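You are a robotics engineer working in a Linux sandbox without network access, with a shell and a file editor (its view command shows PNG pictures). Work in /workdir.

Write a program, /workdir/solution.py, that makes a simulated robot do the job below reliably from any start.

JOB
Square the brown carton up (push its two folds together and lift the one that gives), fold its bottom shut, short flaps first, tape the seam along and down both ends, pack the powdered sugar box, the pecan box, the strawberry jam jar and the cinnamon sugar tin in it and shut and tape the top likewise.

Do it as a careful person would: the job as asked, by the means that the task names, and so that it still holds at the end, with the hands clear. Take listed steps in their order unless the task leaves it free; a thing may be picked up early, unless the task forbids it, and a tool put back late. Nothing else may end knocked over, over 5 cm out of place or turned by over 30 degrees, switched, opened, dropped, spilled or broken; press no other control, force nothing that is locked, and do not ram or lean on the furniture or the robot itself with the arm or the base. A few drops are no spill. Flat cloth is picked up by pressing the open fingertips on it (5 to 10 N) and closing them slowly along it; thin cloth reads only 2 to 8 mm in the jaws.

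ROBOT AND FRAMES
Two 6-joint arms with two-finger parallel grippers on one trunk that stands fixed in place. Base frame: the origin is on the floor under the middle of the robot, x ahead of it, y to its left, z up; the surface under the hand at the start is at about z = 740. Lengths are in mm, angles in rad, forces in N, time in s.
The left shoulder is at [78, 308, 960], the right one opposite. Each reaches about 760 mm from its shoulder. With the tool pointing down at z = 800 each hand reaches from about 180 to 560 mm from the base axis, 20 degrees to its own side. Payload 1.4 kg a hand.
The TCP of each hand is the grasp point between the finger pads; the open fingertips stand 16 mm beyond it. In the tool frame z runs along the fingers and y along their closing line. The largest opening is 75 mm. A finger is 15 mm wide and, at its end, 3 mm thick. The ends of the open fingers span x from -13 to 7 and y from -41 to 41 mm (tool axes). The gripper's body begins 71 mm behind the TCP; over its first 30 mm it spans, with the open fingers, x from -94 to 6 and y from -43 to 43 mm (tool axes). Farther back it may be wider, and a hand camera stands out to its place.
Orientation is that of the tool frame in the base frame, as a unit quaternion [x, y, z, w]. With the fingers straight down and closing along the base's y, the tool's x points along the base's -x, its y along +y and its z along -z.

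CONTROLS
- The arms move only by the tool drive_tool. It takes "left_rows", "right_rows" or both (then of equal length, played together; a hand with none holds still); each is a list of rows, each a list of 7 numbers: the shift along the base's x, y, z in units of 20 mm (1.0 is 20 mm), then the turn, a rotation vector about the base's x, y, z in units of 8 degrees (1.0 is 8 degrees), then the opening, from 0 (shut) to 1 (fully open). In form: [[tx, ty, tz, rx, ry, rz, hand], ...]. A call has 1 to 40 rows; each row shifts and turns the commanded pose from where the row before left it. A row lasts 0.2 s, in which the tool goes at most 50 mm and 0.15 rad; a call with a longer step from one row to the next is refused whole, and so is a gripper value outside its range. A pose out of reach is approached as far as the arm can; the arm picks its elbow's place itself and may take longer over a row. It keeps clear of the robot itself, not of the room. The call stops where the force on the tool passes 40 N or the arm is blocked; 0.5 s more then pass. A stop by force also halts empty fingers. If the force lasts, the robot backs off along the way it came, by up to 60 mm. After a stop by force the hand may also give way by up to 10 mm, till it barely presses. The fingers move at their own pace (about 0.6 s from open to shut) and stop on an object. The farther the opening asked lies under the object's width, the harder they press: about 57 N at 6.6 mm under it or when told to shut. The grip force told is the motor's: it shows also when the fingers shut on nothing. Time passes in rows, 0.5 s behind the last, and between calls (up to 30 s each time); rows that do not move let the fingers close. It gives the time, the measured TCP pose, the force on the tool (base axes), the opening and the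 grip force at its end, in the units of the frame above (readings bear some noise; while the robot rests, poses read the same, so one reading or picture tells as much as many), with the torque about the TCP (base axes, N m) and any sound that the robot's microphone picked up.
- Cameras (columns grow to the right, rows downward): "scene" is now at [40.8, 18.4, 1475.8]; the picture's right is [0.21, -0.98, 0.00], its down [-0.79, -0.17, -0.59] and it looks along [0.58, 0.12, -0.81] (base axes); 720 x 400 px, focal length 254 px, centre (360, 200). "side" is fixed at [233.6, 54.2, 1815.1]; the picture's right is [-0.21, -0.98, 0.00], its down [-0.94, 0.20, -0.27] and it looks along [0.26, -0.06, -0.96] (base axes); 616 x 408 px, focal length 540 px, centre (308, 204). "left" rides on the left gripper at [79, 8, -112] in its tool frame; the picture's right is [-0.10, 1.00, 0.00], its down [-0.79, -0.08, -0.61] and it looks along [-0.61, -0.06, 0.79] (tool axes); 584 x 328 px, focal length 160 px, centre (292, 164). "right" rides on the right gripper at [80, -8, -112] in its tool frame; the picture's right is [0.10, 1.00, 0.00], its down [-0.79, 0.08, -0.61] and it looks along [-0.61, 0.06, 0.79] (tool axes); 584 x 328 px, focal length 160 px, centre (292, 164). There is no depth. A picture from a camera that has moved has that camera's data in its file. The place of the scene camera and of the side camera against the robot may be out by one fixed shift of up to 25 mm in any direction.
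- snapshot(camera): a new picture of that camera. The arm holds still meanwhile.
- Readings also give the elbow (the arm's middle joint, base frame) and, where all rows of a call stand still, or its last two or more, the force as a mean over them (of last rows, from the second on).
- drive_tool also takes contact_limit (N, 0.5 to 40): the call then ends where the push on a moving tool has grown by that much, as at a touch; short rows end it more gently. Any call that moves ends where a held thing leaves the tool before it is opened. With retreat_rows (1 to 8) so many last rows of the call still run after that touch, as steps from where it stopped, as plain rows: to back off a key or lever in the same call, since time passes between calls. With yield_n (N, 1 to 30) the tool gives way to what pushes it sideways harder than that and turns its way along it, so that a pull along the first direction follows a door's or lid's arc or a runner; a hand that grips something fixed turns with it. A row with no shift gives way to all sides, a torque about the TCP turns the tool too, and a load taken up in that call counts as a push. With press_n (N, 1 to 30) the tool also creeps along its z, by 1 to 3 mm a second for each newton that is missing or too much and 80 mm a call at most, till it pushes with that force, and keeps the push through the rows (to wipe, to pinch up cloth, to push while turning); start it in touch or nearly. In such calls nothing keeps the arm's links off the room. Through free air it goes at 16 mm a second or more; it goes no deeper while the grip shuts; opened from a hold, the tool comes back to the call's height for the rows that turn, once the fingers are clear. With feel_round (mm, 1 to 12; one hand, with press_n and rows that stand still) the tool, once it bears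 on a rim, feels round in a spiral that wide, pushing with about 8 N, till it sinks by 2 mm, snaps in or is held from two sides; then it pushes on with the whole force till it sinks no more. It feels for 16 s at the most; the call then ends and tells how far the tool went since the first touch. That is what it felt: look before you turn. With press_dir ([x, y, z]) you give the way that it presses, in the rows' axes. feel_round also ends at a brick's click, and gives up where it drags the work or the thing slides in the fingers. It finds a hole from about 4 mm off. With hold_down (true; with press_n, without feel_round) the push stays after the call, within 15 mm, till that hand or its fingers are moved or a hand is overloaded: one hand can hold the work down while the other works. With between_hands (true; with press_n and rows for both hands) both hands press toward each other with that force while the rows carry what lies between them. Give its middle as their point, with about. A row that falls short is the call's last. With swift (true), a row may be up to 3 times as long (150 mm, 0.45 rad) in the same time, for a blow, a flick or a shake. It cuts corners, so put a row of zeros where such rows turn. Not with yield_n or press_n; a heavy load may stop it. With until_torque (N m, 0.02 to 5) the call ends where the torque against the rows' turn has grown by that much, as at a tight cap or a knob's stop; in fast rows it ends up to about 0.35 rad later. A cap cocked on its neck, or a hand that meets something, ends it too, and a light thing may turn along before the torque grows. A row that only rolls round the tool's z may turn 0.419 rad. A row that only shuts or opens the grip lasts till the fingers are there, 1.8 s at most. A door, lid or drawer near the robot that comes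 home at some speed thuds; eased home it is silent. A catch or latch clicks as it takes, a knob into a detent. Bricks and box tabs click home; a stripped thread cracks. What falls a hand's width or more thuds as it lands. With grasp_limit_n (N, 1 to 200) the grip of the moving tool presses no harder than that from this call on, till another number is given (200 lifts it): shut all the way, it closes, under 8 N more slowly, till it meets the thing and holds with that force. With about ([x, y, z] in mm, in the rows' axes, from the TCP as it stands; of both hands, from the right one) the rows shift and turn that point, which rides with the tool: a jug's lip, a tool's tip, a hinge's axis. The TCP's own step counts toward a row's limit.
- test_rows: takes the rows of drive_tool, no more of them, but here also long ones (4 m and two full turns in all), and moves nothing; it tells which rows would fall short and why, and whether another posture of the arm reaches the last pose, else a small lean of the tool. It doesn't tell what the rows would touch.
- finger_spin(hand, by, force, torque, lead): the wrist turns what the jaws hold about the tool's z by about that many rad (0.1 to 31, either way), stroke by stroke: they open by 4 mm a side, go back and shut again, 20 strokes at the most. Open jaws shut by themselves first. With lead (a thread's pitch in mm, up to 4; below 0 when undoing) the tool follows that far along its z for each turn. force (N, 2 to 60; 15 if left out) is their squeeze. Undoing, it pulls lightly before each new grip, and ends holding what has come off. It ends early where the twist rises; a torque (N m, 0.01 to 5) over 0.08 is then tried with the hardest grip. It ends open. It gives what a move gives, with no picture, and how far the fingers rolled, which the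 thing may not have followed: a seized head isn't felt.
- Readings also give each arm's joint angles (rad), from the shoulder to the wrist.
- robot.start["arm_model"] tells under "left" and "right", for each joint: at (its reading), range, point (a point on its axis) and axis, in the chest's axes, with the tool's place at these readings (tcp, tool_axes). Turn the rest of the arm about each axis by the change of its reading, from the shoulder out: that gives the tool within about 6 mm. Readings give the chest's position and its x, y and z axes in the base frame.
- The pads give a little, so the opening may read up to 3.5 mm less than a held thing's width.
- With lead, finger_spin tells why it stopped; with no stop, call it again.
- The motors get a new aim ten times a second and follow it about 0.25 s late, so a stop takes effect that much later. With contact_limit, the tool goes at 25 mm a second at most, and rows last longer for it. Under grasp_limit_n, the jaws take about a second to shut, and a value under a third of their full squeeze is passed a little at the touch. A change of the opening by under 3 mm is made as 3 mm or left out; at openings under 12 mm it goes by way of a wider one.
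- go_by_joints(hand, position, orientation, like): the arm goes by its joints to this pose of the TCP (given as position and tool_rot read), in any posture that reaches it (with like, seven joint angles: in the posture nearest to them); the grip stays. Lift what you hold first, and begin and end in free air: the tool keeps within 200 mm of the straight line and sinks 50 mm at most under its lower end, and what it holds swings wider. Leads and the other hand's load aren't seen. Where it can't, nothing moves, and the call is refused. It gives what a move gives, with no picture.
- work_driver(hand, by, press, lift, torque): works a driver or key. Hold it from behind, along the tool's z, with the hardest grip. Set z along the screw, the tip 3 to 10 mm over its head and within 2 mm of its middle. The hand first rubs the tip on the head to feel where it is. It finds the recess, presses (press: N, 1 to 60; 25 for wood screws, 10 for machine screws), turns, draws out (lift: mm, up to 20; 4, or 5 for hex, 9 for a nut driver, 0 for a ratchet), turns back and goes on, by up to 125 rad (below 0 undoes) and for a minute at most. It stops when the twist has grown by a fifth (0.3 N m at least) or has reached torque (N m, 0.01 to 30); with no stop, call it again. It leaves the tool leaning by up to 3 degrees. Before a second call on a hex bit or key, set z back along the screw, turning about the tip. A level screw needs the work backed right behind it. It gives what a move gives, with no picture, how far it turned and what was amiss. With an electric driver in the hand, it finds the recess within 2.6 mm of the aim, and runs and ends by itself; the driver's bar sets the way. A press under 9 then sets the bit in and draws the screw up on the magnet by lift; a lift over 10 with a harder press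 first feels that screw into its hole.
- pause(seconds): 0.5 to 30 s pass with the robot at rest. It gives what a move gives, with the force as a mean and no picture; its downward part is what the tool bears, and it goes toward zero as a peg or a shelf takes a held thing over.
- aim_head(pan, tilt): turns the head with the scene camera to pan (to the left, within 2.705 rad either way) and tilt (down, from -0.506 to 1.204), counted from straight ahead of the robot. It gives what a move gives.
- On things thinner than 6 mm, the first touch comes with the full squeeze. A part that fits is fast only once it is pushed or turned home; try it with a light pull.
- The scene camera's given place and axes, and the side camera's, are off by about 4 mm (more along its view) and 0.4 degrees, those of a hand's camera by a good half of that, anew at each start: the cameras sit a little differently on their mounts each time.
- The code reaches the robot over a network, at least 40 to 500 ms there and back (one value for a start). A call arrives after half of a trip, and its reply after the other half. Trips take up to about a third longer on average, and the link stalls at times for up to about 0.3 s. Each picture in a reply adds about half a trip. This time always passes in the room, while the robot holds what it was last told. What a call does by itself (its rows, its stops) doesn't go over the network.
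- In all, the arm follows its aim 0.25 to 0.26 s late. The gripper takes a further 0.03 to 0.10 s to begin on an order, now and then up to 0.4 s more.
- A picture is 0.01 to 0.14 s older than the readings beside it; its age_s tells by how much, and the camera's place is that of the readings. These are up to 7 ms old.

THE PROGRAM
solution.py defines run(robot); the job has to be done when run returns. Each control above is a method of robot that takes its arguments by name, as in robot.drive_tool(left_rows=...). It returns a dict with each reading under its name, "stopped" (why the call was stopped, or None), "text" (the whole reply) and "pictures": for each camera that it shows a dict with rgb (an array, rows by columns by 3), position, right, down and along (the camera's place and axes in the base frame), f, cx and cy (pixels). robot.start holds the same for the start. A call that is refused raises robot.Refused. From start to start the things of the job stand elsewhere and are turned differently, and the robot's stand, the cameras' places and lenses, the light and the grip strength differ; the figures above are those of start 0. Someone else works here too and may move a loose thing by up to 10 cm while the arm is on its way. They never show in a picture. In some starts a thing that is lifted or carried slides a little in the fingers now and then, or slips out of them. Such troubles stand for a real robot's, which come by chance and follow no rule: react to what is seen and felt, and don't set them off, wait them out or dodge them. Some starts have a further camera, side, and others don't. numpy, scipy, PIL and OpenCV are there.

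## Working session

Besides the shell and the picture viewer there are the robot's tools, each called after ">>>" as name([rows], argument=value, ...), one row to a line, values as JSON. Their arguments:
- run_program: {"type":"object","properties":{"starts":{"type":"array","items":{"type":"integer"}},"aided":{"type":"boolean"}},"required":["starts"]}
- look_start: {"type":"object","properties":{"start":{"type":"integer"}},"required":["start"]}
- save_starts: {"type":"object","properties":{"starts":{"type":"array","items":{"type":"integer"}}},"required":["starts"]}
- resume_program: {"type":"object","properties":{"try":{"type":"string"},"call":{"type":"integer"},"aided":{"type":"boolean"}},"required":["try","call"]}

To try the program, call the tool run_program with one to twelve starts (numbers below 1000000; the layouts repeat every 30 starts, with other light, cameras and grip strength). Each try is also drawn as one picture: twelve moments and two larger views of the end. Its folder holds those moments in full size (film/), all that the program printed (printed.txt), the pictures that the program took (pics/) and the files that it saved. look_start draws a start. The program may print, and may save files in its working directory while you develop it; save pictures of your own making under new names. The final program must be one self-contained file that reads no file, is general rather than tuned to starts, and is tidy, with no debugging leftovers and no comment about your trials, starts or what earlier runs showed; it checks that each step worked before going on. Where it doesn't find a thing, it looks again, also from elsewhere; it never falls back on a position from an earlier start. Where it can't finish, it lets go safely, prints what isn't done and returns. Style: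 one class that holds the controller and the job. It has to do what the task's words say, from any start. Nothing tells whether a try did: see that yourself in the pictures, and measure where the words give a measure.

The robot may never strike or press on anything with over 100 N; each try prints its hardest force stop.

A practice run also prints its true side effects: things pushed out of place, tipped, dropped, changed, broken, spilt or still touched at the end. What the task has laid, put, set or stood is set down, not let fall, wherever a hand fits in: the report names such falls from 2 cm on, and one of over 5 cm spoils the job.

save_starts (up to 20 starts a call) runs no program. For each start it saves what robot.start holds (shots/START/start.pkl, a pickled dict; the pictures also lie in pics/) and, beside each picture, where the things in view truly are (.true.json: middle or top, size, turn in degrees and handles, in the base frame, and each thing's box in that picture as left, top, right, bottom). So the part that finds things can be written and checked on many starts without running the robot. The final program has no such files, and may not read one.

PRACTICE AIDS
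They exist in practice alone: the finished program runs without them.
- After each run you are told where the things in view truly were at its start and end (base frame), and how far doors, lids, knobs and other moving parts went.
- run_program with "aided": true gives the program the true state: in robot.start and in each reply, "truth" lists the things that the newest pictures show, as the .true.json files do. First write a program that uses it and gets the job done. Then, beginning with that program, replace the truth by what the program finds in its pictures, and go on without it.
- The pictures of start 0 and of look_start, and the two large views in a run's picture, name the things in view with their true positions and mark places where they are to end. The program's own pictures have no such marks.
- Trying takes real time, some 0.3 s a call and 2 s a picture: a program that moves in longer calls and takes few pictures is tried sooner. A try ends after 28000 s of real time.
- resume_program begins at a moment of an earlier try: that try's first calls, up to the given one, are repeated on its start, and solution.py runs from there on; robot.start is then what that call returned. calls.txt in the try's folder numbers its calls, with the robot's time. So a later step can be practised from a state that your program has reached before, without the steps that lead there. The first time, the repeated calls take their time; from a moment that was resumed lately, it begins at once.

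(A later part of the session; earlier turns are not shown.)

>>> run_program(starts=[31,75,121,127,130,135,102,104,113,116], aided=true)

```text
start 31: the program ran to its end; ended at 1921 s after 934 calls; force stops 0; side effects: none; picture: runs/109_start31/film.png
truly, at the start (base frame, mm): powdered sugar box middle [651.0, 267.0, 762.0], turned 153.0 degrees; brown carton inside top [460.0, -92.0, 813.0], turned -116.0 degrees; pecan box middle [566.0, 311.0, 760.0], turned 153.0 degrees; strawberry jam jar middle [607.0, 180.0, 766.0], turned 153.0 degrees; cinnamon sugar tin middle [521.0, 223.0, 764.0], turned 153.0 degrees; brown carton back bottom flap middle [360.0, -199.0, 751.0], turned to 0.0 degrees (shut 90.0, open 0.0); brown carton right bottom flap middle [350.0, -228.0, 744.0], turned to -0.0 degrees (shut 90.0, open 0.0); brown carton front bottom flap middle [422.0, -74.0, 742.0], turned to 0.0 degrees (shut 90.0, open 0.0); brown carton left bottom flap middle [439.0, -49.0, 748.0], turned to 0.0 degrees (shut 90.0, open 0.0); yellow napkin middle [486.0, 599.0, 764.0], its own corners [[453.0, 629.0, 741.0], [474.0, 481.0, 745.0], [515.0, 625.0, 799.0], [494.0, 723.0, 729.0]], 22% lying open; brown carton back wall middle [442.0, -240.0, 751.0], turned to 178.0 degrees (shut 90.0, open 0.0); brown carton left wall middle [517.0, -87.0, 748.0], turned to 2.0 degrees (shut 90.0, open 0.0); brown carton back top flap middle [524.0, -280.0, 751.0], turned to 0.0 degrees (shut 90.0, open 0.0); brown carton front top flap middle [586.0, -155.0, 742.0], turned to 0.0 degrees (shut 90.0, open 0.0); brown carton left top flap middle [596.0, -126.0, 748.0], turned to 0.0 degrees (shut 90.0, open 0.0)
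truly, at the end (base frame, mm): brown carton middle [477.0, -187.0, 797.0], turned -56.0 degrees; powdered sugar box middle [414.0, -285.0, 765.0], turned 32.0 degrees; pecan box middle [356.0, -210.0, 763.0], turned -147.0 degrees; strawberry jam jar middle [450.0, -227.0, 768.0], turned 157.0 degrees; cinnamon sugar tin middle [410.0, -179.0, 767.0], turned 52.0 degrees; brown carton back top flap middle [384.0, -243.0, 853.0], turned to 89.9 degrees (shut 90.0, open 0.0); brown carton right top flap middle [454.0, -279.0, 849.0], turned to 89.7 degrees (shut 90.0, open 0.0); brown carton back wall middle [355.0, -263.0, 797.0], turned to 87.7 degrees (shut 90.0, open 0.0); brown carton right wall middle [473.0, -310.0, 797.0], turned to 92.3 degrees (shut 90.0, open 0.0); brown carton front top flap middle [448.0, -207.0, 853.0], turned to 90.0 degrees (shut 90.0, open 0.0); brown carton left top flap middle [378.0, -171.0, 849.0], turned to 89.7 degrees (shut 90.0, open 0.0); red tape gun middle [489.0, -542.0, 769.0], turned 18.0 degrees; brown carton back bottom flap middle [384.0, -243.0, 742.0], turned to 90.0 degrees (shut 90.0, open 0.0); yellow napkin middle [486.0, 599.0, 764.0], its own corners [[453.0, 629.0, 741.0], [474.0, 481.0, 745.0], [515.0, 625.0, 799.0], [494.0, 723.0, 729.0]], 22% lying open; brown carton left wall middle [359.0, -140.0, 797.0], turned to 92.3 degrees (shut 90.0, open 0.0); brown carton front bottom flap middle [448.0, -207.0, 742.0], turned to 90.0 degrees (shut 90.0, open 0.0)
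truly, parts that move: brown carton back bottom flap turns from 90 (shut) to 0 (open) degrees: 0 at the start, -2.4 to 90.4 on the way, 90 at the end; brown carton right bottom flap turns from 90 (shut) to 0 (open) degrees: -0 at the start, -1.1 to 156.8 on the way, 89.7 at the end; brown carton front bottom flap turns from 90 (shut) to 0 (open) degrees: 0 at the start, -1.5 to 90.4 on the way, 90 at the end; brown carton left bottom flap turns from 90 (shut) to 0 (open) degrees: 0 at the start, -0.2 to 155.3 on the way, 89.7 at the end; brown carton back wall turns from 90 (shut) to 0 (open) degrees: 178 at the start, 45 to 178 on the way, 87.7 at the end; brown carton left wall turns from 90 (shut) to 0 (open) degrees: 2 at the start, 2 to 135 on the way, 92.3 at the end; brown carton back top flap turns from 90 (shut) to 0 (open) degrees: 0 at the start, -3.7 to 90.4 on the way, 89.9 at the end; brown carton front top flap turns from 90 (shut) to 0 (open) degrees: 0 at the start, -1.1 to 90.4 on the way, 90 at the end
Trouble with "pack the things": stopped in row 4 (left hand): the held thing left the tool; the commanded pose is now the measured one
Trouble with "pack the things": the left hand has lost what it held
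Trouble with "pack the things": the fingers have missed the powdered sugar box
The carton is packed, and taped at both ends.
fith@0 meha@6 lata@25 sqca@40 stca@89 fosh@115 fosh@130 folo@145 tabo@232 tabo@278 tabo@390 tuca@410 path@431! fica@449 path@450 path@471 path@497! fica@517 path@518 path@540 path@559 path@586! fica@604 path@605 path@624 fosh@648 fosh@662 folo@676 tato@750 tato@792 tato@911 puta@915 end@934 real 1475s cpu 137 | c 416,-225,57 yaw -56 th 88

start 75: the program ran to its end; ended at 1658 s after 882 calls; force stops 0; side effects: none; picture: runs/109_start75/film.png
truly, at the start (base frame, mm): brown carton middle [491.0, -155.0, 742.0], turned -90.0 degrees; powdered sugar box middle [597.0, 20.0, 762.0], turned 85.0 degrees; brown carton inside top [442.0, -154.0, 813.0], turned -90.0 degrees; pecan box middle [605.0, 115.0, 760.0], turned 85.0 degrees; strawberry jam jar middle [499.0, 27.0, 766.0], turned 85.0 degrees; cinnamon sugar tin middle [507.0, 123.0, 764.0], turned 85.0 degrees; brown carton back bottom flap middle [399.0, -294.0, 751.0], turned to 0.0 degrees (shut 90.0, open 0.0); brown carton front bottom flap middle [400.0, -154.0, 742.0], turned to 0.0 degrees (shut 90.0, open 0.0); brown carton left bottom flap middle [404.0, -124.0, 748.0], turned to 0.0 degrees (shut 90.0, open 0.0); brown carton back wall middle [490.0, -294.0, 751.0], turned to 178.0 degrees (shut 90.0, open 0.0); brown carton left wall middle [492.0, -124.0, 748.0], turned to 2.0 degrees (shut 90.0, open 0.0); yellow napkin middle [536.0, 599.0, 764.0], its own corners [[503.0, 629.0, 741.0], [524.0, 481.0, 745.0], [565.0, 625.0, 799.0], [544.0, 723.0, 729.0]], 22% lying open; brown carton back top flap middle [582.0, -295.0, 751.0], turned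 to 0.0 degrees (shut 90.0, open 0.0); brown carton front top flap middle [583.0, -155.0, 742.0], turned to 0.0 degrees (shut 90.0, open 0.0); brown carton left top flap middle [579.0, -125.0, 748.0], turned to 0.0 degrees (shut 90.0, open 0.0); red tape gun middle [556.0, -492.0, 769.0], turned 9.0 degrees
truly, at the end (base frame, mm): brown carton middle [490.0, -186.0, 797.0], turned -57.0 degrees; powdered sugar box middle [416.0, -282.0, 765.0], turned 28.0 degrees; brown carton inside top [429.0, -225.0, 748.0], turned -57.0 degrees; pecan box middle [369.0, -207.0, 763.0], turned -144.0 degrees; strawberry jam jar middle [462.0, -248.0, 769.0], turned 89.0 degrees; cinnamon sugar tin middle [420.0, -175.0, 767.0], turned -12.0 degrees; brown carton back top flap middle [396.0, -240.0, 853.0], turned to 89.9 degrees (shut 90.0, open 0.0); brown carton right top flap middle [464.0, -278.0, 849.0], turned to 89.7 degrees (shut 90.0, open 0.0); brown carton back wall middle [366.0, -259.0, 797.0], turned to 87.9 degrees (shut 90.0, open 0.0); brown carton right wall middle [482.0, -308.0, 797.0], turned to 92.1 degrees (shut 90.0, open 0.0); brown carton front top flap middle [460.0, -205.0, 853.0], turned to 90.1 degrees (shut 90.0, open 0.0); brown carton left top flap middle [391.0, -167.0, 849.0], turned to 89.7 degrees (shut 90.0, open 0.0); brown carton back bottom flap middle [396.0, -240.0, 742.0], turned to 90.0 degrees (shut 90.0, open 0.0); red tape gun middle [554.0, -491.0, 769.0], turned 10.0 degrees; yellow napkin middle [536.0, 599.0, 764.0], its own corners [[503.0, 629.0, 741.0], [524.0, 481.0, 745.0], [565.0, 625.0, 799.0], [544.0, 723.0, 729.0]], 22% lying open; brown carton left wall middle [373.0, -137.0, 797.0], turned to 92.1 degrees (shut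 90.0, open 0.0)
truly, parts that move: brown carton back bottom flap turns from 90 (shut) to 0 (open) degrees: 0 at the start, -3.4 to 90.4 on the way, 90 at the end; brown carton front bottom flap turns from 90 (shut) to 0 (open) degrees: 0 at the start, -1.5 to 90.4 on the way, 90 at the end; brown carton left bottom flap turns from 90 (shut) to 0 (open) degrees: 0 at the start, 0 to 156.4 on the way, 89.7 at the end; brown carton back wall turns from 90 (shut) to 0 (open) degrees: 178 at the start, 45 to 178 on the way, 87.9 at the end; brown carton left wall turns from 90 (shut) to 0 (open) degrees: 2 at the start, 2 to 135 on the way, 92.1 at the end; brown carton back top flap turns from 90 (shut) to 0 (open) degrees: 0 at the start, -0.4 to 90.3 on the way, 89.9 at the end; brown carton front top flap turns from 90 (shut) to 0 (open) degrees: 0 at the start, -0.8 to 90.4 on the way, 90.1 at the end; brown carton left top flap turns from 90 (shut) to 0 (open) degrees: 0 at the start, -0.6 to 149.5 on the way, 89.7 at the end
The carton is packed, and taped at both ends.
fith@0 meha@6 lata@22 sqca@38 stca@78 fosh@111 fosh@127 folo@143 tabo@238 tabo@280 tabo@373 tuca@377 path@400 path@421 path@449 path@470 path@497 path@519 path@547 path@587 fosh@610 fosh@627 folo@643 tato@719 tato@762 tato@852 puta@856 end@882 real 1330s cpu 102 | c 428,-222,57 yaw -57 th 88

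start 121: the program ran to its end; ended at 2123 s after 1163 calls; force stops 0; side effects: none; picture: runs/109_start121/film.png
truly, at the start (base frame, mm): powdered sugar box middle [652.0, 267.0, 762.0], turned 153.0 degrees; brown carton inside top [460.0, -93.0, 813.0], turned -116.0 degrees; pecan box middle [566.0, 311.0, 760.0], turned 153.0 degrees; strawberry jam jar middle [607.0, 180.0, 766.0], turned 153.0 degrees; cinnamon sugar tin middle [522.0, 223.0, 764.0], turned 153.0 degrees; brown carton back bottom flap middle [360.0, -200.0, 751.0], turned to 0.0 degrees (shut 90.0, open 0.0); brown carton front bottom flap middle [422.0, -74.0, 742.0], turned to 0.0 degrees (shut 90.0, open 0.0); brown carton right bottom flap middle [350.0, -228.0, 744.0], turned to -0.0 degrees (shut 90.0, open 0.0); brown carton left bottom flap middle [439.0, -49.0, 748.0], turned to 0.0 degrees (shut 90.0, open 0.0); brown carton back wall middle [442.0, -240.0, 751.0], turned to 178.0 degrees (shut 90.0, open 0.0); brown carton left wall middle [517.0, -88.0, 748.0], turned to 2.0 degrees (shut 90.0, open 0.0); brown carton back top flap middle [524.0, -280.0, 751.0], turned to 0.0 degrees (shut 90.0, open 0.0); brown carton front top flap middle [586.0, -155.0, 742.0], turned to 0.0 degrees (shut 90.0, open 0.0); brown carton left top flap middle [596.0, -126.0, 748.0], turned to 0.0 degrees (shut 90.0, open 0.0); yellow napkin middle [486.0, 599.0, 764.0], its own corners [[453.0, 629.0, 741.0], [474.0, 481.0, 745.0], [515.0, 625.0, 799.0], [494.0, 723.0, 729.0]], 22% lying open
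truly, at the end (base frame, mm): brown carton middle [477.0, -189.0, 798.0], turned -55.0 degrees; powdered sugar box middle [415.0, -297.0, 765.0], turned 31.0 degrees; pecan box middle [362.0, -217.0, 763.0], turned -144.0 degrees; strawberry jam jar middle [472.0, -252.0, 769.0], turned 154.0 degrees; cinnamon sugar tin middle [406.0, -182.0, 767.0], turned 24.0 degrees; brown carton back top flap middle [385.0, -246.0, 853.0], turned to 89.4 degrees (shut 90.0, open 0.0); brown carton right top flap middle [456.0, -281.0, 850.0], turned to 89.7 degrees (shut 90.0, open 0.0); brown carton back wall middle [356.0, -267.0, 797.0], turned to 87.6 degrees (shut 90.0, open 0.0); brown carton right wall middle [475.0, -311.0, 798.0], turned to 92.4 degrees (shut 90.0, open 0.0); brown carton front top flap middle [447.0, -210.0, 853.0], turned to 89.8 degrees (shut 90.0, open 0.0); brown carton left top flap middle [377.0, -175.0, 850.0], turned to 89.7 degrees (shut 90.0, open 0.0); brown carton back bottom flap middle [385.0, -246.0, 742.0], turned to 89.9 degrees (shut 90.0, open 0.0); yellow napkin middle [486.0, 599.0, 764.0], its own corners [[453.0, 629.0, 741.0], [474.0, 481.0, 745.0], [515.0, 625.0, 799.0], [494.0, 723.0, 729.0]], 22% lying open; red tape gun middle [491.0, -590.0, 769.0], turned 22.0 degrees; brown carton left wall middle [357.0, -145.0, 798.0], turned to 92.4 degrees (shut 90.0, open 0.0); brown carton front bottom flap middle [448.0, -210.0, 742.0], turned to 89.9 degrees (shut 90.0, open 0.0)
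truly, parts that move: brown carton back bottom flap turns from 90 (shut) to 0 (open) degrees: 0 at the start, -1.6 to 90.4 on the way, 89.9 at the end; brown carton front bottom flap turns from 90 (shut) to 0 (open) degrees: 0 at the start, 0 to 90.4 on the way, 89.9 at the end; brown carton right bottom flap turns from 90 (shut) to 0 (open) degrees: -0 at the start, -1.4 to 157.4 on the way, 89.7 at the end; brown carton left bottom flap turns from 90 (shut) to 0 (open) degrees: 0 at the start, 0 to 158.6 on the way, 89.7 at the end; brown carton back wall turns from 90 (shut) to 0 (open) degrees: 178 at the start, 45 to 178 on the way, 87.6 at the end; brown carton left wall turns from 90 (shut) to 0 (open) degrees: 2 at the start, 2 to 135 on the way, 92.4 at the end; brown carton back top flap turns from 90 (shut) to 0 (open) degrees: 0 at the start, -6.5 to 90.4 on the way, 89.4 at the end; brown carton front top flap turns from 90 (shut) to 0 (open) degrees: 0 at the start, -1.6 to 90.4 on the way, 89.8 at the end
Trouble with "stand the carton up": the left fingers have missed the flap
Trouble with "pack the things": the cinnamon sugar tin has been moved
Trouble with "pack the things": the fingers have missed the powdered sugar box
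Trouble with "pack the things": the fingers have missed the powdered sugar box
Trouble with "pack the things": the fingers have missed the powdered sugar box
Trouble with "pack the things": the fingers have missed the powdered sugar box
Trouble with "tape the top": the carton does not come to the work spot
fith@0 meha@6 lata@22 sqca@40 stca@84! fica@96 sqca@97 stca@125 fosh@149 fosh@164 folo@179 tabo@256 tabo@328 tabo@419 tuca@441 path@464 path@504 path@531 path@554 path@582 path@606! fica@615 path@616 path@642! fica@663 path@664! fica@680 path@681! fica@700 path@701! fica@720 path@721 path@748 fosh@773 fosh@789 folo@831 tato@910 tato@955 tato@1084! end@1163 real 1625s cpu 149 | c 416,-228,58 yaw -55 th 88

start 127: the program ran to its end; ended at 1748 s after 858 calls; force stops 0; side effects: none; picture: runs/109_start127/film.png
truly, at the start (base frame, mm): brown carton middle [530.0, -87.0, 742.0], turned -92.0 degrees; powdered sugar box middle [538.0, 199.0, 762.0], turned 151.0 degrees; brown carton inside top [481.0, -85.0, 813.0], turned -92.0 degrees; pecan box middle [454.0, 245.0, 760.0], turned 151.0 degrees; strawberry jam jar middle [491.0, 113.0, 766.0], turned 151.0 degrees; cinnamon sugar tin middle [407.0, 159.0, 764.0], turned 151.0 degrees; brown carton front bottom flap middle [439.0, -83.0, 742.0], turned to 0.0 degrees (shut 90.0, open 0.0); brown carton left bottom flap middle [444.0, -53.0, 748.0], turned to 0.0 degrees (shut 90.0, open 0.0); brown carton back bottom flap middle [433.0, -223.0, 751.0], turned to 0.0 degrees (shut 90.0, open 0.0); brown carton left wall middle [531.0, -57.0, 748.0], turned to 2.0 degrees (shut 90.0, open 0.0); brown carton back wall middle [524.0, -226.0, 751.0], turned to 178.0 degrees (shut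 90.0, open 0.0); brown carton left top flap middle [619.0, -60.0, 748.0], turned to 0.0 degrees (shut 90.0, open 0.0); brown carton front top flap middle [621.0, -90.0, 742.0], turned to 0.0 degrees (shut 90.0, open 0.0); brown carton back top flap middle [616.0, -230.0, 751.0], turned to 0.0 degrees (shut 90.0, open 0.0); toppings tray middle [473.0, 180.0, 746.0], turned 151.0 degrees; yellow napkin middle [536.0, 599.0, 764.0], its own corners [[503.0, 629.0, 741.0], [524.0, 481.0, 745.0], [565.0, 625.0, 799.0], [544.0, 723.0, 729.0]], 22% lying open
truly, at the end (base frame, mm): brown carton middle [492.0, -190.0, 797.0], turned -58.0 degrees; powdered sugar box middle [423.0, -275.0, 765.0], turned -146.0 degrees; pecan box middle [369.0, -206.0, 763.0], turned 35.0 degrees; strawberry jam jar middle [465.0, -247.0, 769.0], turned -129.0 degrees; cinnamon sugar tin middle [423.0, -180.0, 767.0], turned 11.0 degrees; brown carton back top flap middle [398.0, -242.0, 853.0], turned to 89.8 degrees (shut 90.0, open 0.0); brown carton right top flap middle [466.0, -281.0, 849.0], turned to 89.7 degrees (shut 90.0, open 0.0); brown carton back wall middle [367.0, -261.0, 797.0], turned to 87.6 degrees (shut 90.0, open 0.0); brown carton right wall middle [484.0, -312.0, 797.0], turned to 92.4 degrees (shut 90.0, open 0.0); brown carton front top flap middle [462.0, -209.0, 853.0], turned to 90.0 degrees (shut 90.0, open 0.0); brown carton left top flap middle [394.0, -170.0, 849.0], turned to 89.7 degrees (shut 90.0, open 0.0); red tape gun middle [523.0, -489.0, 769.0], turned 13.0 degrees; brown carton back bottom flap middle [398.0, -242.0, 742.0], turned to 90.0 degrees (shut 90.0, open 0.0); yellow napkin middle [536.0, 599.0, 764.0], its own corners [[503.0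, 629.0, 741.0], [524.0, 481.0, 745.0], [565.0, 625.0, 799.0], [544.0, 723.0, 729.0]], 22% lying open; brown carton left wall middle [376.0, -139.0, 797.0], turned to 92.4 degrees (shut 90.0, open 0.0); brown carton front bottom flap middle [462.0, -209.0, 742.0], turned to 90.0 degrees (shut 90.0, open 0.0)
truly, parts that move: brown carton front bottom flap turns from 90 (shut) to 0 (open) degrees: 0 at the start, -0.5 to 90.4 on the way, 90 at the end; brown carton left bottom flap turns from 90 (shut) to 0 (open) degrees: 0 at the start, -0.1 to 157.4 on the way, 89.7 at the end; brown carton back bottom flap turns from 90 (shut) to 0 (open) degrees: 0 at the start, -4.1 to 90.4 on the way, 90 at the end; brown carton left wall turns from 90 (shut) to 0 (open) degrees: 2 at the start, 2 to 135 on the way, 92.4 at the end; brown carton back wall turns from 90 (shut) to 0 (open) degrees: 178 at the start, 45 to 178 on the way, 87.6 at the end; brown carton left top flap turns from 90 (shut) to 0 (open) degrees: 0 at the start, -1.7 to 149.9 on the way, 89.7 at the end; brown carton front top flap turns from 90 (shut) to 0 (open) degrees: 0 at the start, -2 to 90.4 on the way, 90 at the end; brown carton back top flap turns from 90 (shut) to 0 (open) degrees: 0 at the start, -2.6 to 90.4 on the way, 89.8 at the end
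The carton is packed, and taped at both ends.
fith@0 meha@6 lata@25 sqca@44 stca@82 fosh@103 fosh@118 folo@134 tabo@218 tabo@257 tabo@368 tuca@387 path@407 path@426 path@449 path@472 path@499 path@520 path@546 path@564 fosh@591 fosh@608 folo@625 tato@698 tato@741 tato@831 puta@835 end@858 real 1450s cpu 110 | c 430,-226,57 yaw -58 th 88

start 130: the program ran to its end; ended at 1608 s after 843 calls; force stops 0; side effects: none; picture: runs/109_start130/film.png
truly, at the start (base frame, mm): powdered sugar box middle [366.0, 246.0, 762.0], turned -118.0 degrees; brown carton inside top [404.0, -132.0, 813.0], turned -108.0 degrees; pecan box middle [321.0, 162.0, 760.0], turned -118.0 degrees; strawberry jam jar middle [453.0, 200.0, 766.0], turned -118.0 degrees; cinnamon sugar tin middle [407.0, 115.0, 764.0], turned -118.0 degrees; toppings tray middle [386.0, 181.0, 746.0], turned -118.0 degrees; brown carton left bottom flap middle [377.0, -91.0, 748.0], turned to 0.0 degrees (shut 90.0, open 0.0); brown carton front bottom flap middle [364.0, -119.0, 742.0], turned to 0.0 degrees (shut 90.0, open 0.0); brown carton back bottom flap middle [321.0, -252.0, 751.0], turned to 0.0 degrees (shut 90.0, open 0.0); brown carton left wall middle [461.0, -118.0, 748.0], turned to 2.0 degrees (shut 90.0, open 0.0); brown carton back wall middle [408.0, -280.0, 751.0], turned to 178.0 degrees (shut 90.0, open 0.0); brown carton left top flap middle [544.0, -146.0, 748.0], turned to 0.0 degrees (shut 90.0, open 0.0); brown carton front top flap middle [538.0, -175.0, 742.0], turned to 0.0 degrees (shut 90.0, open 0.0); brown carton back top flap middle [495.0, -308.0, 751.0], turned to 0.0 degrees (shut 90.0, open 0.0); carton leaflet middle [708.0, -105.0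, 873.0], turned -98.0 degrees
truly, at the end (base frame, mm): brown carton middle [492.0, -189.0, 797.0], turned -58.0 degrees; powdered sugar box middle [421.0, -281.0, 765.0], turned 29.0 degrees; brown carton inside top [431.0, -226.0, 748.0], turned -58.0 degrees; pecan box middle [375.0, -205.0, 763.0], turned -148.0 degrees; strawberry jam jar middle [466.0, -249.0, 769.0], turned -77.0 degrees; cinnamon sugar tin middle [425.0, -177.0, 767.0], turned 99.0 degrees; brown carton back top flap middle [397.0, -240.0, 853.0], turned to 89.8 degrees (shut 90.0, open 0.0); brown carton right top flap middle [466.0, -279.0, 849.0], turned to 89.7 degrees (shut 90.0, open 0.0); brown carton back wall middle [367.0, -259.0, 797.0], turned to 87.7 degrees (shut 90.0, open 0.0); yellow napkin middle [436.0, 549.0, 764.0], its own corners [[403.0, 579.0, 741.0], [424.0, 431.0, 745.0], [465.0, 575.0, 799.0], [444.0, 673.0, 729.0]], 22% lying open; brown carton right wall middle [483.0, -311.0, 797.0], turned to 92.3 degrees (shut 90.0, open 0.0); brown carton front top flap middle [462.0, -207.0, 853.0], turned to 90.0 degrees (shut 90.0, open 0.0); red tape gun middle [446.0, -587.0, 769.0], turned -3.0 degrees; brown carton left top flap middle [394.0, -168.0, 849.0], turned to 89.7 degrees (shut 90.0, open 0.0); brown carton back bottom flap middle [397.0, -240.0, 742.0], turned to 90.0 degrees (shut 90.0, open 0.0); brown carton left wall middle [376.0, -137.0, 797.0], turned to 92.3 degrees (shut 90.0, open 0.0)
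truly, parts that move: brown carton left bottom flap turns from 90 (shut) to 0 (open) degrees: 0 at the start, -0.2 to 157.7 on the way, 89.7 at the end; brown carton front bottom flap turns from 90 (shut) to 0 (open) degrees: 0 at the start, -4.4 to 90.4 on the way, 90 at the end; brown carton back bottom flap turns from 90 (shut) to 0 (open) degrees: 0 at the start, -1.7 to 90.4 on the way, 90 at the end; brown carton left wall turns from 90 (shut) to 0 (open) degrees: 2 at the start, 2 to 135 on the way, 92.3 at the end; brown carton back wall turns from 90 (shut) to 0 (open) degrees: 178 at the start, 45 to 178 on the way, 87.7 at the end; brown carton left top flap turns from 90 (shut) to 0 (open) degrees: 0 at the start, -1 to 149.7 on the way, 89.7 at the end; brown carton front top flap turns from 90 (shut) to 0 (open) degrees: 0 at the start, -1.8 to 90.4 on the way, 90 at the end; brown carton back top flap turns from 90 (shut) to 0 (open) degrees: 0 at the start, -2.7 to 90.4 on the way, 89.8 at the end
The carton is packed, and taped at both ends.
fith@0 meha@6 lata@22 sqca@42 stca@72 fosh@90 fosh@104 folo@117 tabo@193 tabo@260 tabo@353 tuca@357 path@396 path@412 path@438 path@458 path@486 path@509 path@533 path@557 fosh@579 fosh@596 folo@612 tato@683 tato@724 tato@814 puta@818 end@843 real 1343s cpu 108 | c 430,-224,57 yaw -58 th 88

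start 135: the program ran to its end; ended at 1592 s after 864 calls; force stops 0; side effects: none; picture: runs/109_start135/film.png
truly, at the start (base frame, mm): brown carton middle [491.0, -154.0, 742.0], turned -90.0 degrees; powdered sugar box middle [597.0, 20.0, 762.0], turned 85.0 degrees; brown carton inside top [442.0, -154.0, 813.0], turned -90.0 degrees; pecan box middle [605.0, 115.0, 760.0], turned 85.0 degrees; strawberry jam jar middle [499.0, 28.0, 766.0], turned 85.0 degrees; cinnamon sugar tin middle [507.0, 123.0, 764.0], turned 85.0 degrees; yellow napkin middle [536.0, 599.0, 764.0], its own corners [[503.0, 629.0, 741.0], [524.0, 481.0, 745.0], [565.0, 625.0, 799.0], [544.0, 723.0, 729.0]], 22% lying open; brown carton left bottom flap middle [404.0, -124.0, 748.0], turned to 0.0 degrees (shut 90.0, open 0.0); brown carton front bottom flap middle [400.0, -154.0, 742.0], turned to 0.0 degrees (shut 90.0, open 0.0); brown carton back bottom flap middle [399.0, -294.0, 751.0], turned to 0.0 degrees (shut 90.0, open 0.0); brown carton left wall middle [492.0, -124.0, 748.0], turned to 2.0 degrees (shut 90.0, open 0.0); brown carton back wall middle [490.0, -294.0, 751.0], turned to 178.0 degrees (shut 90.0, open 0.0); brown carton left top flap middle [579.0, -125.0, 748.0], turned to 0.0 degrees (shut 90.0, open 0.0); brown carton front top flap middle [583.0, -155.0, 742.0], turned to 0.0 degrees (shut 90.0, open 0.0); brown carton back top flap middle [582.0, -295.0, 751.0], turned to 0.0 degrees (shut 90.0, open 0.0); toppings tray middle [553.0, 71.0, 746.0], turned 85.0 degrees
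truly, at the end (base frame, mm): brown carton middle [493.0, -189.0, 797.0], turned -57.0 degrees; powdered sugar box middle [423.0, -288.0, 765.0], turned 31.0 degrees; brown carton inside top [433.0, -228.0, 748.0], turned -57.0 degrees; pecan box middle [373.0, -209.0, 763.0], turned -145.0 degrees; strawberry jam jar middle [466.0, -252.0, 769.0], turned 86.0 degrees; cinnamon sugar tin middle [421.0, -181.0, 767.0], turned -11.0 degrees; brown carton back top flap middle [400.0, -244.0, 853.0], turned to 89.8 degrees (shut 90.0, open 0.0); brown carton right top flap middle [469.0, -281.0, 849.0], turned to 89.7 degrees (shut 90.0, open 0.0); brown carton back wall middle [370.0, -264.0, 797.0], turned to 88.1 degrees (shut 90.0, open 0.0); brown carton right wall middle [487.0, -312.0, 797.0], turned to 91.9 degrees (shut 90.0, open 0.0); brown carton front top flap middle [463.0, -209.0, 853.0], turned to 90.1 degrees (shut 90.0, open 0.0); brown carton left top flap middle [394.0, -172.0, 849.0], turned to 89.7 degrees (shut 90.0, open 0.0); brown carton back bottom flap middle [400.0, -244.0, 742.0], turned to 90.0 degrees (shut 90.0, open 0.0); yellow napkin middle [536.0, 599.0, 764.0], its own corners [[503.0, 629.0, 741.0], [524.0, 481.0, 745.0], [565.0, 625.0, 799.0], [544.0, 723.0, 729.0]], 22% lying open; red tape gun middle [557.0, -490.0, 769.0], turned 9.0 degrees; brown carton left wall middle [376.0, -141.0, 797.0], turned to 91.9 degrees (shut 90.0, open 0.0)
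truly, parts that move: brown carton left bottom flap turns from 90 (shut) to 0 (open) degrees: 0 at the start, 0 to 156.8 on the way, 89.7 at the end; brown carton front bottom flap turns from 90 (shut) to 0 (open) degrees: 0 at the start, -1.5 to 90.4 on the way, 90 at the end; brown carton back bottom flap turns from 90 (shut) to 0 (open) degrees: 0 at the start, -4.3 to 90.4 on the way, 90 at the end; brown carton left wall turns from 90 (shut) to 0 (open) degrees: 2 at the start, 2 to 135 on the way, 91.9 at the end; brown carton back wall turns from 90 (shut) to 0 (open) degrees: 178 at the start, 45 to 178 on the way, 88.1 at the end; brown carton left top flap turns from 90 (shut) to 0 (open) degrees: 0 at the start, -1.4 to 149.5 on the way, 89.7 at the end; brown carton front top flap turns from 90 (shut) to 0 (open) degrees: 0 at the start, -0.8 to 90.4 on the way, 90.1 at the end; brown carton back top flap turns from 90 (shut) to 0 (open) degrees: 0 at the start, -1.6 to 90.4 on the way, 89.8 at the end
The carton is packed, and taped at both ends.
fith@0 meha@6 lata@22 sqca@40 stca@81 fosh@112 fosh@128 folo@144 tabo@214 tabo@256 tabo@346 tuca@350 path@371 path@395 path@419 path@445 path@471 path@493 path@521 path@566 fosh@589 fosh@606 folo@622 tato@695 tato@736 tato@838 puta@842 end@864 real 1352s cpu 109 | c 431,-227,57 yaw -57 th 88

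start 102: the program ran to its end; ended at 2825 s after 1475 calls; force stops 0; side effects: none; picture: runs/109_start102/film.png
truly, at the start (base frame, mm): brown carton middle [496.0, -242.0, 742.0], turned -88.0 degrees; powdered sugar box middle [555.0, -36.0, 762.0], turned 90.0 degrees; brown carton inside top [447.0, -243.0, 813.0], turned -88.0 degrees; pecan box middle [555.0, 60.0, 760.0], turned 90.0 degrees; strawberry jam jar middle [457.0, -36.0, 766.0], turned 90.0 degrees; cinnamon sugar tin middle [457.0, 60.0, 764.0], turned 90.0 degrees; brown carton front bottom flap middle [405.0, -244.0, 742.0], turned to 0.0 degrees (shut 90.0, open 0.0); brown carton back bottom flap middle [409.0, -384.0, 751.0], turned to 0.0 degrees (shut 90.0, open 0.0); brown carton left bottom flap middle [408.0, -214.0, 748.0], turned to 0.0 degrees (shut 90.0, open 0.0); brown carton back wall middle [500.0, -382.0, 751.0], turned to 178.0 degrees (shut 90.0, open 0.0); brown carton left wall middle [495.0, -212.0, 748.0], turned to 2.0 degrees (shut 90.0, open 0.0); yellow napkin middle [486.0, 549.0, 764.0], its own corners [[453.0, 579.0, 741.0], [474.0, 431.0, 745.0], [515.0, 575.0, 799.0], [494.0, 673.0, 729.0]], 22% lying open; brown carton left top flap middle [583.0, -209.0, 748.0], turned to 0.0 degrees (shut 90.0, open 0.0); brown carton front top flap middle [587.0, -239.0, 742.0], turned to 0.0 degrees (shut 90.0, open 0.0); brown carton back top flap middle [592.0, -379.0, 751.0], turned to 0.0 degrees (shut 90.0, open 0.0); red tape gun middle [469.0, -568.0, 769.0], turned -9.0 degrees
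truly, at the end (base frame, mm): brown carton middle [478.0, -208.0, 798.0], turned -63.0 degrees; powdered sugar box middle [405.0, -293.0, 765.0], turned 28.0 degrees; brown carton inside top [414.0, -240.0, 748.0], turned -63.0 degrees; pecan box middle [362.0, -221.0, 763.0], turned -150.0 degrees; strawberry jam jar middle [449.0, -269.0, 769.0], turned 72.0 degrees; cinnamon sugar tin middle [408.0, -193.0, 767.0], turned -16.0 degrees; brown carton right top flap middle [444.0, -303.0, 849.0], turned to 89.6 degrees (shut 90.0, open 0.0); brown carton back top flap middle [384.0, -262.0, 854.0], turned to 88.3 degrees (shut 90.0, open 0.0); brown carton back wall middle [353.0, -278.0, 797.0], turned to 92.8 degrees (shut 90.0, open 0.0); brown carton right wall middle [461.0, -334.0, 797.0], turned to 87.2 degrees (shut 90.0, open 0.0); brown carton front top flap middle [446.0, -224.0, 854.0], turned to 88.4 degrees (shut 90.0, open 0.0); brown carton left top flap middle [387.0, -183.0, 849.0], turned to 89.6 degrees (shut 90.0, open 0.0); brown carton back bottom flap middle [385.0, -262.0, 742.0], turned to 89.9 degrees (shut 90.0, open 0.0); yellow napkin middle [486.0, 549.0, 764.0], its own corners [[453.0, 579.0, 741.0], [474.0, 431.0, 745.0], [515.0, 575.0, 799.0], [494.0, 673.0, 729.0]], 22% lying open; red tape gun middle [473.0, -575.0, 769.0], turned -10.0 degrees; brown carton left wall middle [369.0, -152.0, 797.0], turned to 87.2 degrees (shut 90.0, open 0.0)
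truly, parts that move: brown carton front bottom flap turns from 90 (shut) to 0 (open) degrees: 0 at the start, -1.5 to 90.4 on the way, 89.9 at the end; brown carton back bottom flap turns from 90 (shut) to 0 (open) degrees: 0 at the start, -3.9 to 90.4 on the way, 89.9 at the end; brown carton left bottom flap turns from 90 (shut) to 0 (open) degrees: 0 at the start, 0 to 159.9 on the way, 89.7 at the end; brown carton back wall turns from 90 (shut) to 0 (open) degrees: 178 at the start, 45 to 178 on the way, 92.8 at the end; brown carton left wall turns from 90 (shut) to 0 (open) degrees: 2 at the start, 2 to 135 on the way, 87.2 at the end; brown carton left top flap turns from 90 (shut) to 0 (open) degrees: 0 at the start, -1.4 to 149.8 on the way, 89.6 at the end; brown carton front top flap turns from 90 (shut) to 0 (open) degrees: 0 at the start, -1.7 to 90.4 on the way, 88.4 at the end; brown carton back top flap turns from 90 (shut) to 0 (open) degrees: 0 at the start, -4.2 to 90.4 on the way, 88.3 at the end
Trouble with "fold the long bottom flaps": the right fingers are not on both long flaps
Trouble with "fold the long top flaps": the right fingers are not on both long flaps
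Trouble with "tape the top": the carton does not show as it should
Not done: tape the top; put the tape gun back
fith@0 meha@6 lata@25 sqca@45 stca@138 fosh@167 fosh@183 folo@199! fica@244 folo@245 tabo@312 tabo@355 tabo@486 tuca@508 path@531 path@552 path@575 path@601 path@627 path@672 path@692 fosh@714 fosh@729 folo@744! fica@791 folo@792 tato@835 tato@880 tato@945 tato@990 tato@1036 tato@1139 tato@1185! fica@1233 tato@1234 tato@1299 tato@1344 puta@1448 end@1475 real 2134s cpu 234 | c 415,-243,57 yaw -63 th 93 bT=88 fT=88

start 104: the program ran to its end; ended at 1634 s after 881 calls; force stops 0; side effects: none; picture: runs/109_start104/film.png
truly, at the start (base frame, mm): brown carton middle [405.0, -114.0, 742.0], turned -118.0 degrees; powdered sugar box middle [308.0, 255.0, 762.0], turned -95.0 degrees; brown carton inside top [361.0, -90.0, 813.0], turned -118.0 degrees; pecan box middle [299.0, 160.0, 760.0], turned -95.0 degrees; strawberry jam jar middle [405.0, 246.0, 766.0], turned -95.0 degrees; cinnamon sugar tin middle [396.0, 151.0, 764.0], turned -95.0 degrees; toppings tray middle [351.0, 203.0, 746.0], turned -95.0 degrees; brown carton front bottom flap middle [324.0, -71.0, 742.0], turned to 0.0 degrees (shut 90.0, open 0.0); brown carton left bottom flap middle [341.0, -46.0, 748.0], turned to 0.0 degrees (shut 90.0, open 0.0); brown carton back bottom flap middle [258.0, -195.0, 751.0], turned to 0.0 degrees (shut 90.0, open 0.0); brown carton left wall middle [419.0, -87.0, 748.0], turned to 2.0 degrees (shut 90.0, open 0.0); brown carton back wall middle [339.0, -237.0, 751.0], turned to 178.0 degrees (shut 90.0, open 0.0); brown carton left top flap middle [496.0, -128.0, 748.0], turned to 0.0 degrees (shut 90.0, open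 0.0); brown carton front top flap middle [485.0, -156.0, 742.0], turned to 0.0 degrees (shut 90.0, open 0.0); brown carton back top flap middle [420.0, -280.0, 751.0], turned to 0.0 degrees (shut 90.0, open 0.0); yellow napkin middle [436.0, 599.0, 764.0], its own corners [[403.0, 629.0, 741.0], [424.0, 481.0, 745.0], [465.0, 625.0, 799.0], [444.0, 723.0, 729.0]], 22% lying open
truly, at the end (base frame, mm): brown carton middle [498.0, -190.0, 797.0], turned -61.0 degrees; powdered sugar box middle [424.0, -287.0, 765.0], turned 26.0 degrees; brown carton inside top [435.0, -224.0, 748.0], turned -61.0 degrees; pecan box middle [374.0, -199.0, 763.0], turned -147.0 degrees; strawberry jam jar middle [468.0, -252.0, 769.0], turned -97.0 degrees; cinnamon sugar tin middle [429.0, -176.0, 767.0], turned 127.0 degrees; brown carton back top flap middle [403.0, -242.0, 853.0], turned to 90.0 degrees (shut 90.0, open 0.0); brown carton right top flap middle [466.0, -283.0, 849.0], turned to 89.8 degrees (shut 90.0, open 0.0); brown carton back wall middle [372.0, -259.0, 797.0], turned to 90.4 degrees (shut 90.0, open 0.0); red tape gun middle [436.0, -517.0, 769.0], turned -10.0 degrees; brown carton right wall middle [484.0, -314.0, 797.0], turned to 89.6 degrees (shut 90.0, open 0.0); yellow napkin middle [436.0, 599.0, 764.0], its own corners [[403.0, 629.0, 741.0], [424.0, 481.0, 745.0], [465.0, 625.0, 799.0], [444.0, 723.0, 729.0]], 22% lying open; brown carton front top flap middle [466.0, -207.0, 853.0], turned to 90.1 degrees (shut 90.0, open 0.0); brown carton left top flap middle [403.0, -167.0, 849.0], turned to 89.8 degrees (shut 90.0, open 0.0); brown carton back bottom flap middle [403.0, -242.0, 742.0], turned to 90.0 degrees (shut 90.0, open 0.0); toppings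 tray middle [351.0, 203.0, 746.0], turned -95.0 degrees
truly, parts that move: brown carton front bottom flap turns from 90 (shut) to 0 (open) degrees: 0 at the start, -1.5 to 90.4 on the way, 90 at the end; brown carton left bottom flap turns from 90 (shut) to 0 (open) degrees: 0 at the start, -0.1 to 155.8 on the way, 89.7 at the end; brown carton back bottom flap turns from 90 (shut) to 0 (open) degrees: 0 at the start, -3.7 to 90.4 on the way, 90 at the end; brown carton left wall turns from 90 (shut) to 0 (open) degrees: 2 at the start, 2 to 135 on the way, 89.6 at the end; brown carton back wall turns from 90 (shut) to 0 (open) degrees: 178 at the start, 45 to 178 on the way, 90.4 at the end; brown carton left top flap turns from 90 (shut) to 0 (open) degrees: 0 at the start, -0.6 to 148 on the way, 89.8 at the end; brown carton front top flap turns from 90 (shut) to 0 (open) degrees: 0 at the start, -1.3 to 90.4 on the way, 90.1 at the end; brown carton back top flap turns from 90 (shut) to 0 (open) degrees: 0 at the start, -1.1 to 90.3 on the way, 90 at the end
Trouble with "tape the top": stopped in row 29 (right hand): the held thing left the tool; the commanded pose is now the measured one
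The carton is packed, and taped at both ends.
fith@0 meha@6 lata@25 sqca@42 stca@86 fosh@120 fosh@135 folo@168 tabo@238 tabo@281 tabo@386 tuca@390 path@412 path@430 path@457 path@479 path@506 path@529 path@557 path@597 fosh@624 fosh@640 folo@656 tato@727 tato@771! fica@857 fita@858 tato@860 puta@863 end@881 real 1335s cpu 112 | c 435,-224,57 yaw -61 th 90

start 113: the program ran to its end; ended at 1623 s after 877 calls; force stops 0; side effects: none; picture: runs/109_start113/film.png
truly, at the start (base frame, mm): powdered sugar box middle [483.0, -59.0, 762.0], turned 90.0 degrees; brown carton inside top [460.0, -227.0, 813.0], turned -109.0 degrees; pecan box middle [483.0, 37.0, 760.0], turned 90.0 degrees; strawberry jam jar middle [385.0, -59.0, 766.0], turned 90.0 degrees; cinnamon sugar tin middle [385.0, 37.0, 764.0], turned 90.0 degrees; brown carton back bottom flap middle [376.0, -347.0, 751.0], turned to 0.0 degrees (shut 90.0, open 0.0); brown carton front bottom flap middle [421.0, -214.0, 742.0], turned to 0.0 degrees (shut 90.0, open 0.0); brown carton left bottom flap middle [434.0, -187.0, 748.0], turned to 0.0 degrees (shut 90.0, open 0.0); brown carton back wall middle [463.0, -376.0, 751.0], turned to 178.0 degrees (shut 90.0, open 0.0); yellow napkin middle [486.0, 499.0, 764.0], its own corners [[453.0, 529.0, 741.0], [474.0, 381.0, 745.0], [515.0, 525.0, 799.0], [494.0, 623.0, 729.0]], 22% lying open; brown carton left wall middle [517.0, -215.0, 748.0], turned to 2.0 degrees (shut 90.0, open 0.0); brown carton back top flap middle [549.0, -405.0, 751.0], turned to 0.0 degrees (shut 90.0, open 0.0); brown carton front top flap middle [594.0, -272.0, 742.0], turned to 0.0 degrees (shut 90.0, open 0.0); brown carton left top flap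 middle [600.0, -243.0, 748.0], turned to 0.0 degrees (shut 90.0, open 0.0); toppings tray middle [435.0, -11.0, 746.0], turned 90.0 degrees; red tape gun middle [502.0, -590.0, 769.0], turned 5.0 degrees
truly, at the end (base frame, mm): brown carton middle [485.0, -225.0, 797.0], turned -59.0 degrees; powdered sugar box middle [417.0, -318.0, 765.0], turned -148.0 degrees; brown carton inside top [424.0, -262.0, 748.0], turned -59.0 degrees; pecan box middle [366.0, -236.0, 763.0], turned 32.0 degrees; strawberry jam jar middle [464.0, -286.0, 769.0], turned 91.0 degrees; cinnamon sugar tin middle [414.0, -209.0, 767.0], turned -97.0 degrees; brown carton back top flap middle [390.0, -276.0, 853.0], turned to 89.7 degrees (shut 90.0, open 0.0); brown carton right top flap middle [458.0, -316.0, 849.0], turned to 89.7 degrees (shut 90.0, open 0.0); brown carton back wall middle [360.0, -295.0, 797.0], turned to 88.1 degrees (shut 90.0, open 0.0); brown carton right wall middle [475.0, -347.0, 797.0], turned to 91.9 degrees (shut 90.0, open 0.0); brown carton front top flap middle [455.0, -243.0, 853.0], turned to 90.0 degrees (shut 90.0, open 0.0); brown carton left top flap middle [387.0, -204.0, 849.0], turned to 89.7 degrees (shut 90.0, open 0.0); yellow napkin middle [486.0, 499.0, 764.0], its own corners [[453.0, 529.0, 741.0], [474.0, 381.0, 745.0], [515.0, 525.0, 799.0], [494.0, 623.0, 729.0]], 22% lying open; brown carton back bottom flap middle [390.0, -276.0, 742.0], turned to 90.0 degrees (shut 90.0, open 0.0); brown carton left wall middle [370.0, -172.0, 797.0], turned to 91.9 degrees (shut 90.0, open 0.0); red tape gun middle [510.0, -595.0, 769.0], turned 8.0 degrees
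truly, parts that move: brown carton back bottom flap turns from 90 (shut) to 0 (open) degrees: 0 at the start, -5.2 to 90.4 on the way, 90 at the end; brown carton front bottom flap turns from 90 (shut) to 0 (open) degrees: 0 at the start, -1.5 to 90.4 on the way, 90 at the end; brown carton left bottom flap turns from 90 (shut) to 0 (open) degrees: 0 at the start, -0.3 to 158.7 on the way, 89.7 at the end; brown carton back wall turns from 90 (shut) to 0 (open) degrees: 178 at the start, 45 to 178 on the way, 88.1 at the end; brown carton left wall turns from 90 (shut) to 0 (open) degrees: 2 at the start, 2 to 135 on the way, 91.9 at the end; brown carton back top flap turns from 90 (shut) to 0 (open) degrees: 0 at the start, -4 to 90.4 on the way, 89.7 at the end; brown carton front top flap turns from 90 (shut) to 0 (open) degrees: 0 at the start, -1.6 to 90.4 on the way, 90 at the end; brown carton left top flap turns from 90 (shut) to 0 (open) degrees: 0 at the start, 0 to 148.9 on the way, 89.7 at the end
The carton is packed, and taped at both ends.
fith@0 meha@6 lata@22 sqca@41 stca@82 fosh@113 fosh@130 folo@147 tabo@250 tabo@294 tabo@401 tuca@405 path@428 path@450 path@476 path@498 path@526 path@554 fosh@581 fosh@596 folo@611 tato@689 tato@748 tato@849 puta@853 end@877 real 1339s cpu 99 | c 423,-260,57 yaw -59 th 88

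start 116: the program ran to its end; ended at 1664 s after 881 calls; force stops 0; side effects: none; picture: runs/109_start116/film.png
truly, at the start (base frame, mm): brown carton middle [520.0, -248.0, 742.0], turned -122.0 degrees; powdered sugar box middle [588.0, 75.0, 762.0], turned 117.0 degrees; brown carton inside top [478.0, -221.0, 813.0], turned -122.0 degrees; pecan box middle [545.0, 161.0, 760.0], turned 117.0 degrees; strawberry jam jar middle [500.0, 31.0, 766.0], turned 117.0 degrees; cinnamon sugar tin middle [457.0, 117.0, 764.0], turned 117.0 degrees; brown carton back bottom flap middle [368.0, -318.0, 751.0], turned to 0.0 degrees (shut 90.0, open 0.0); brown carton front bottom flap middle [443.0, -199.0, 742.0], turned to 0.0 degrees (shut 90.0, open 0.0); yellow napkin middle [536.0, 449.0, 764.0], its own corners [[503.0, 479.0, 741.0], [524.0, 331.0, 745.0], [565.0, 475.0, 799.0], [544.0, 573.0, 729.0]], 22% lying open; brown carton left bottom flap middle [462.0, -176.0, 748.0], turned to 0.0 degrees (shut 90.0, open 0.0); brown carton back wall middle [446.0, -366.0, 751.0], turned to 178.0 degrees (shut 90.0, open 0.0); brown carton left wall middle [536.0, -222.0, 748.0], turned to 2.0 degrees (shut 90.0, open 0.0); brown carton back top flap middle [523.0, -415.0, 751.0], turned to 0.0 degrees (shut 90.0, open 0.0); brown carton left top flap middle [610.0, -269.0, 748.0], turned to 0.0 degrees (shut 90.0, open 0.0); brown carton front top flap middle [598.0, -297.0, 742.0], turned to 0.0 degrees (shut 90.0, open 0.0); toppings tray middle [523.0, 97.0, 746.0], turned 117.0 degrees
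truly, at the end (base frame, mm): brown carton middle [494.0, -180.0, 797.0], turned -59.0 degrees; powdered sugar box middle [423.0, -270.0, 765.0], turned 30.0 degrees; brown carton inside top [433.0, -217.0, 748.0], turned -59.0 degrees; pecan box middle [374.0, -196.0, 763.0], turned -143.0 degrees; strawberry jam jar middle [469.0, -245.0, 769.0], turned 116.0 degrees; cinnamon sugar tin middle [427.0, -174.0, 767.0], turned -22.0 degrees; brown carton back top flap middle [403.0, -237.0, 853.0], turned to 89.8 degrees (shut 90.0, open 0.0); brown carton right top flap middle [467.0, -275.0, 849.0], turned to 89.7 degrees (shut 90.0, open 0.0); brown carton back wall middle [372.0, -255.0, 797.0], turned to 91.1 degrees (shut 90.0, open 0.0); brown carton right wall middle [485.0, -305.0, 797.0], turned to 88.9 degrees (shut 90.0, open 0.0); brown carton front top flap middle [464.0, -198.0, 853.0], turned to 90.0 degrees (shut 90.0, open 0.0); yellow napkin middle [536.0, 449.0, 764.0], its own corners [[503.0, 479.0, 741.0], [524.0, 331.0, 745.0], [565.0, 475.0, 799.0], [544.0, 573.0, 729.0]], 22% lying open; brown carton left top flap middle [400.0, -161.0, 849.0], turned to 89.7 degrees (shut 90.0, open 0.0); brown carton back bottom flap middle [403.0, -237.0, 742.0], turned to 90.0 degrees (shut 90.0, open 0.0); red tape gun middle [544.0, -567.0, 769.0], turned 8.0 degrees; brown carton left wall middle [381.0, -130.0, 797.0], turned to 88.9 degrees (shut 90.0, open 0.0)
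truly, parts that move: brown carton back bottom flap turns from 90 (shut) to 0 (open) degrees: 0 at the start, -3.3 to 90.4 on the way, 90 at the end; brown carton front bottom flap turns from 90 (shut) to 0 (open) degrees: 0 at the start, -1.5 to 90.4 on the way, 90 at the end; brown carton left bottom flap turns from 90 (shut) to 0 (open) degrees: 0 at the start, 0 to 156.6 on the way, 89.7 at the end; brown carton back wall turns from 90 (shut) to 0 (open) degrees: 178 at the start, 45 to 178 on the way, 91.1 at the end; brown carton left wall turns from 90 (shut) to 0 (open) degrees: 2 at the start, 2 to 135 on the way, 88.9 at the end; brown carton back top flap turns from 90 (shut) to 0 (open) degrees: 0 at the start, -2.9 to 90.4 on the way, 89.8 at the end; brown carton left top flap turns from 90 (shut) to 0 (open) degrees: 0 at the start, -0.2 to 150.6 on the way, 89.7 at the end; brown carton front top flap turns from 90 (shut) to 0 (open) degrees: 0 at the start, -1.2 to 90.4 on the way, 90 at the end
The carton is packed, and taped at both ends.
fith@0 meha@6 lata@22 sqca@40 stca@93 fosh@110 fosh@126 folo@143 tabo@217 tabo@266 tabo@374 tuca@378 path@401 path@419 path@448 path@469 path@494 path@515 path@544 path@565 fosh@589 fosh@606 folo@623 tato@694 tato@739 tato@856 puta@860 end@881 real 1358s cpu 113 | c 433,-217,57 yaw -59 th 91
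```

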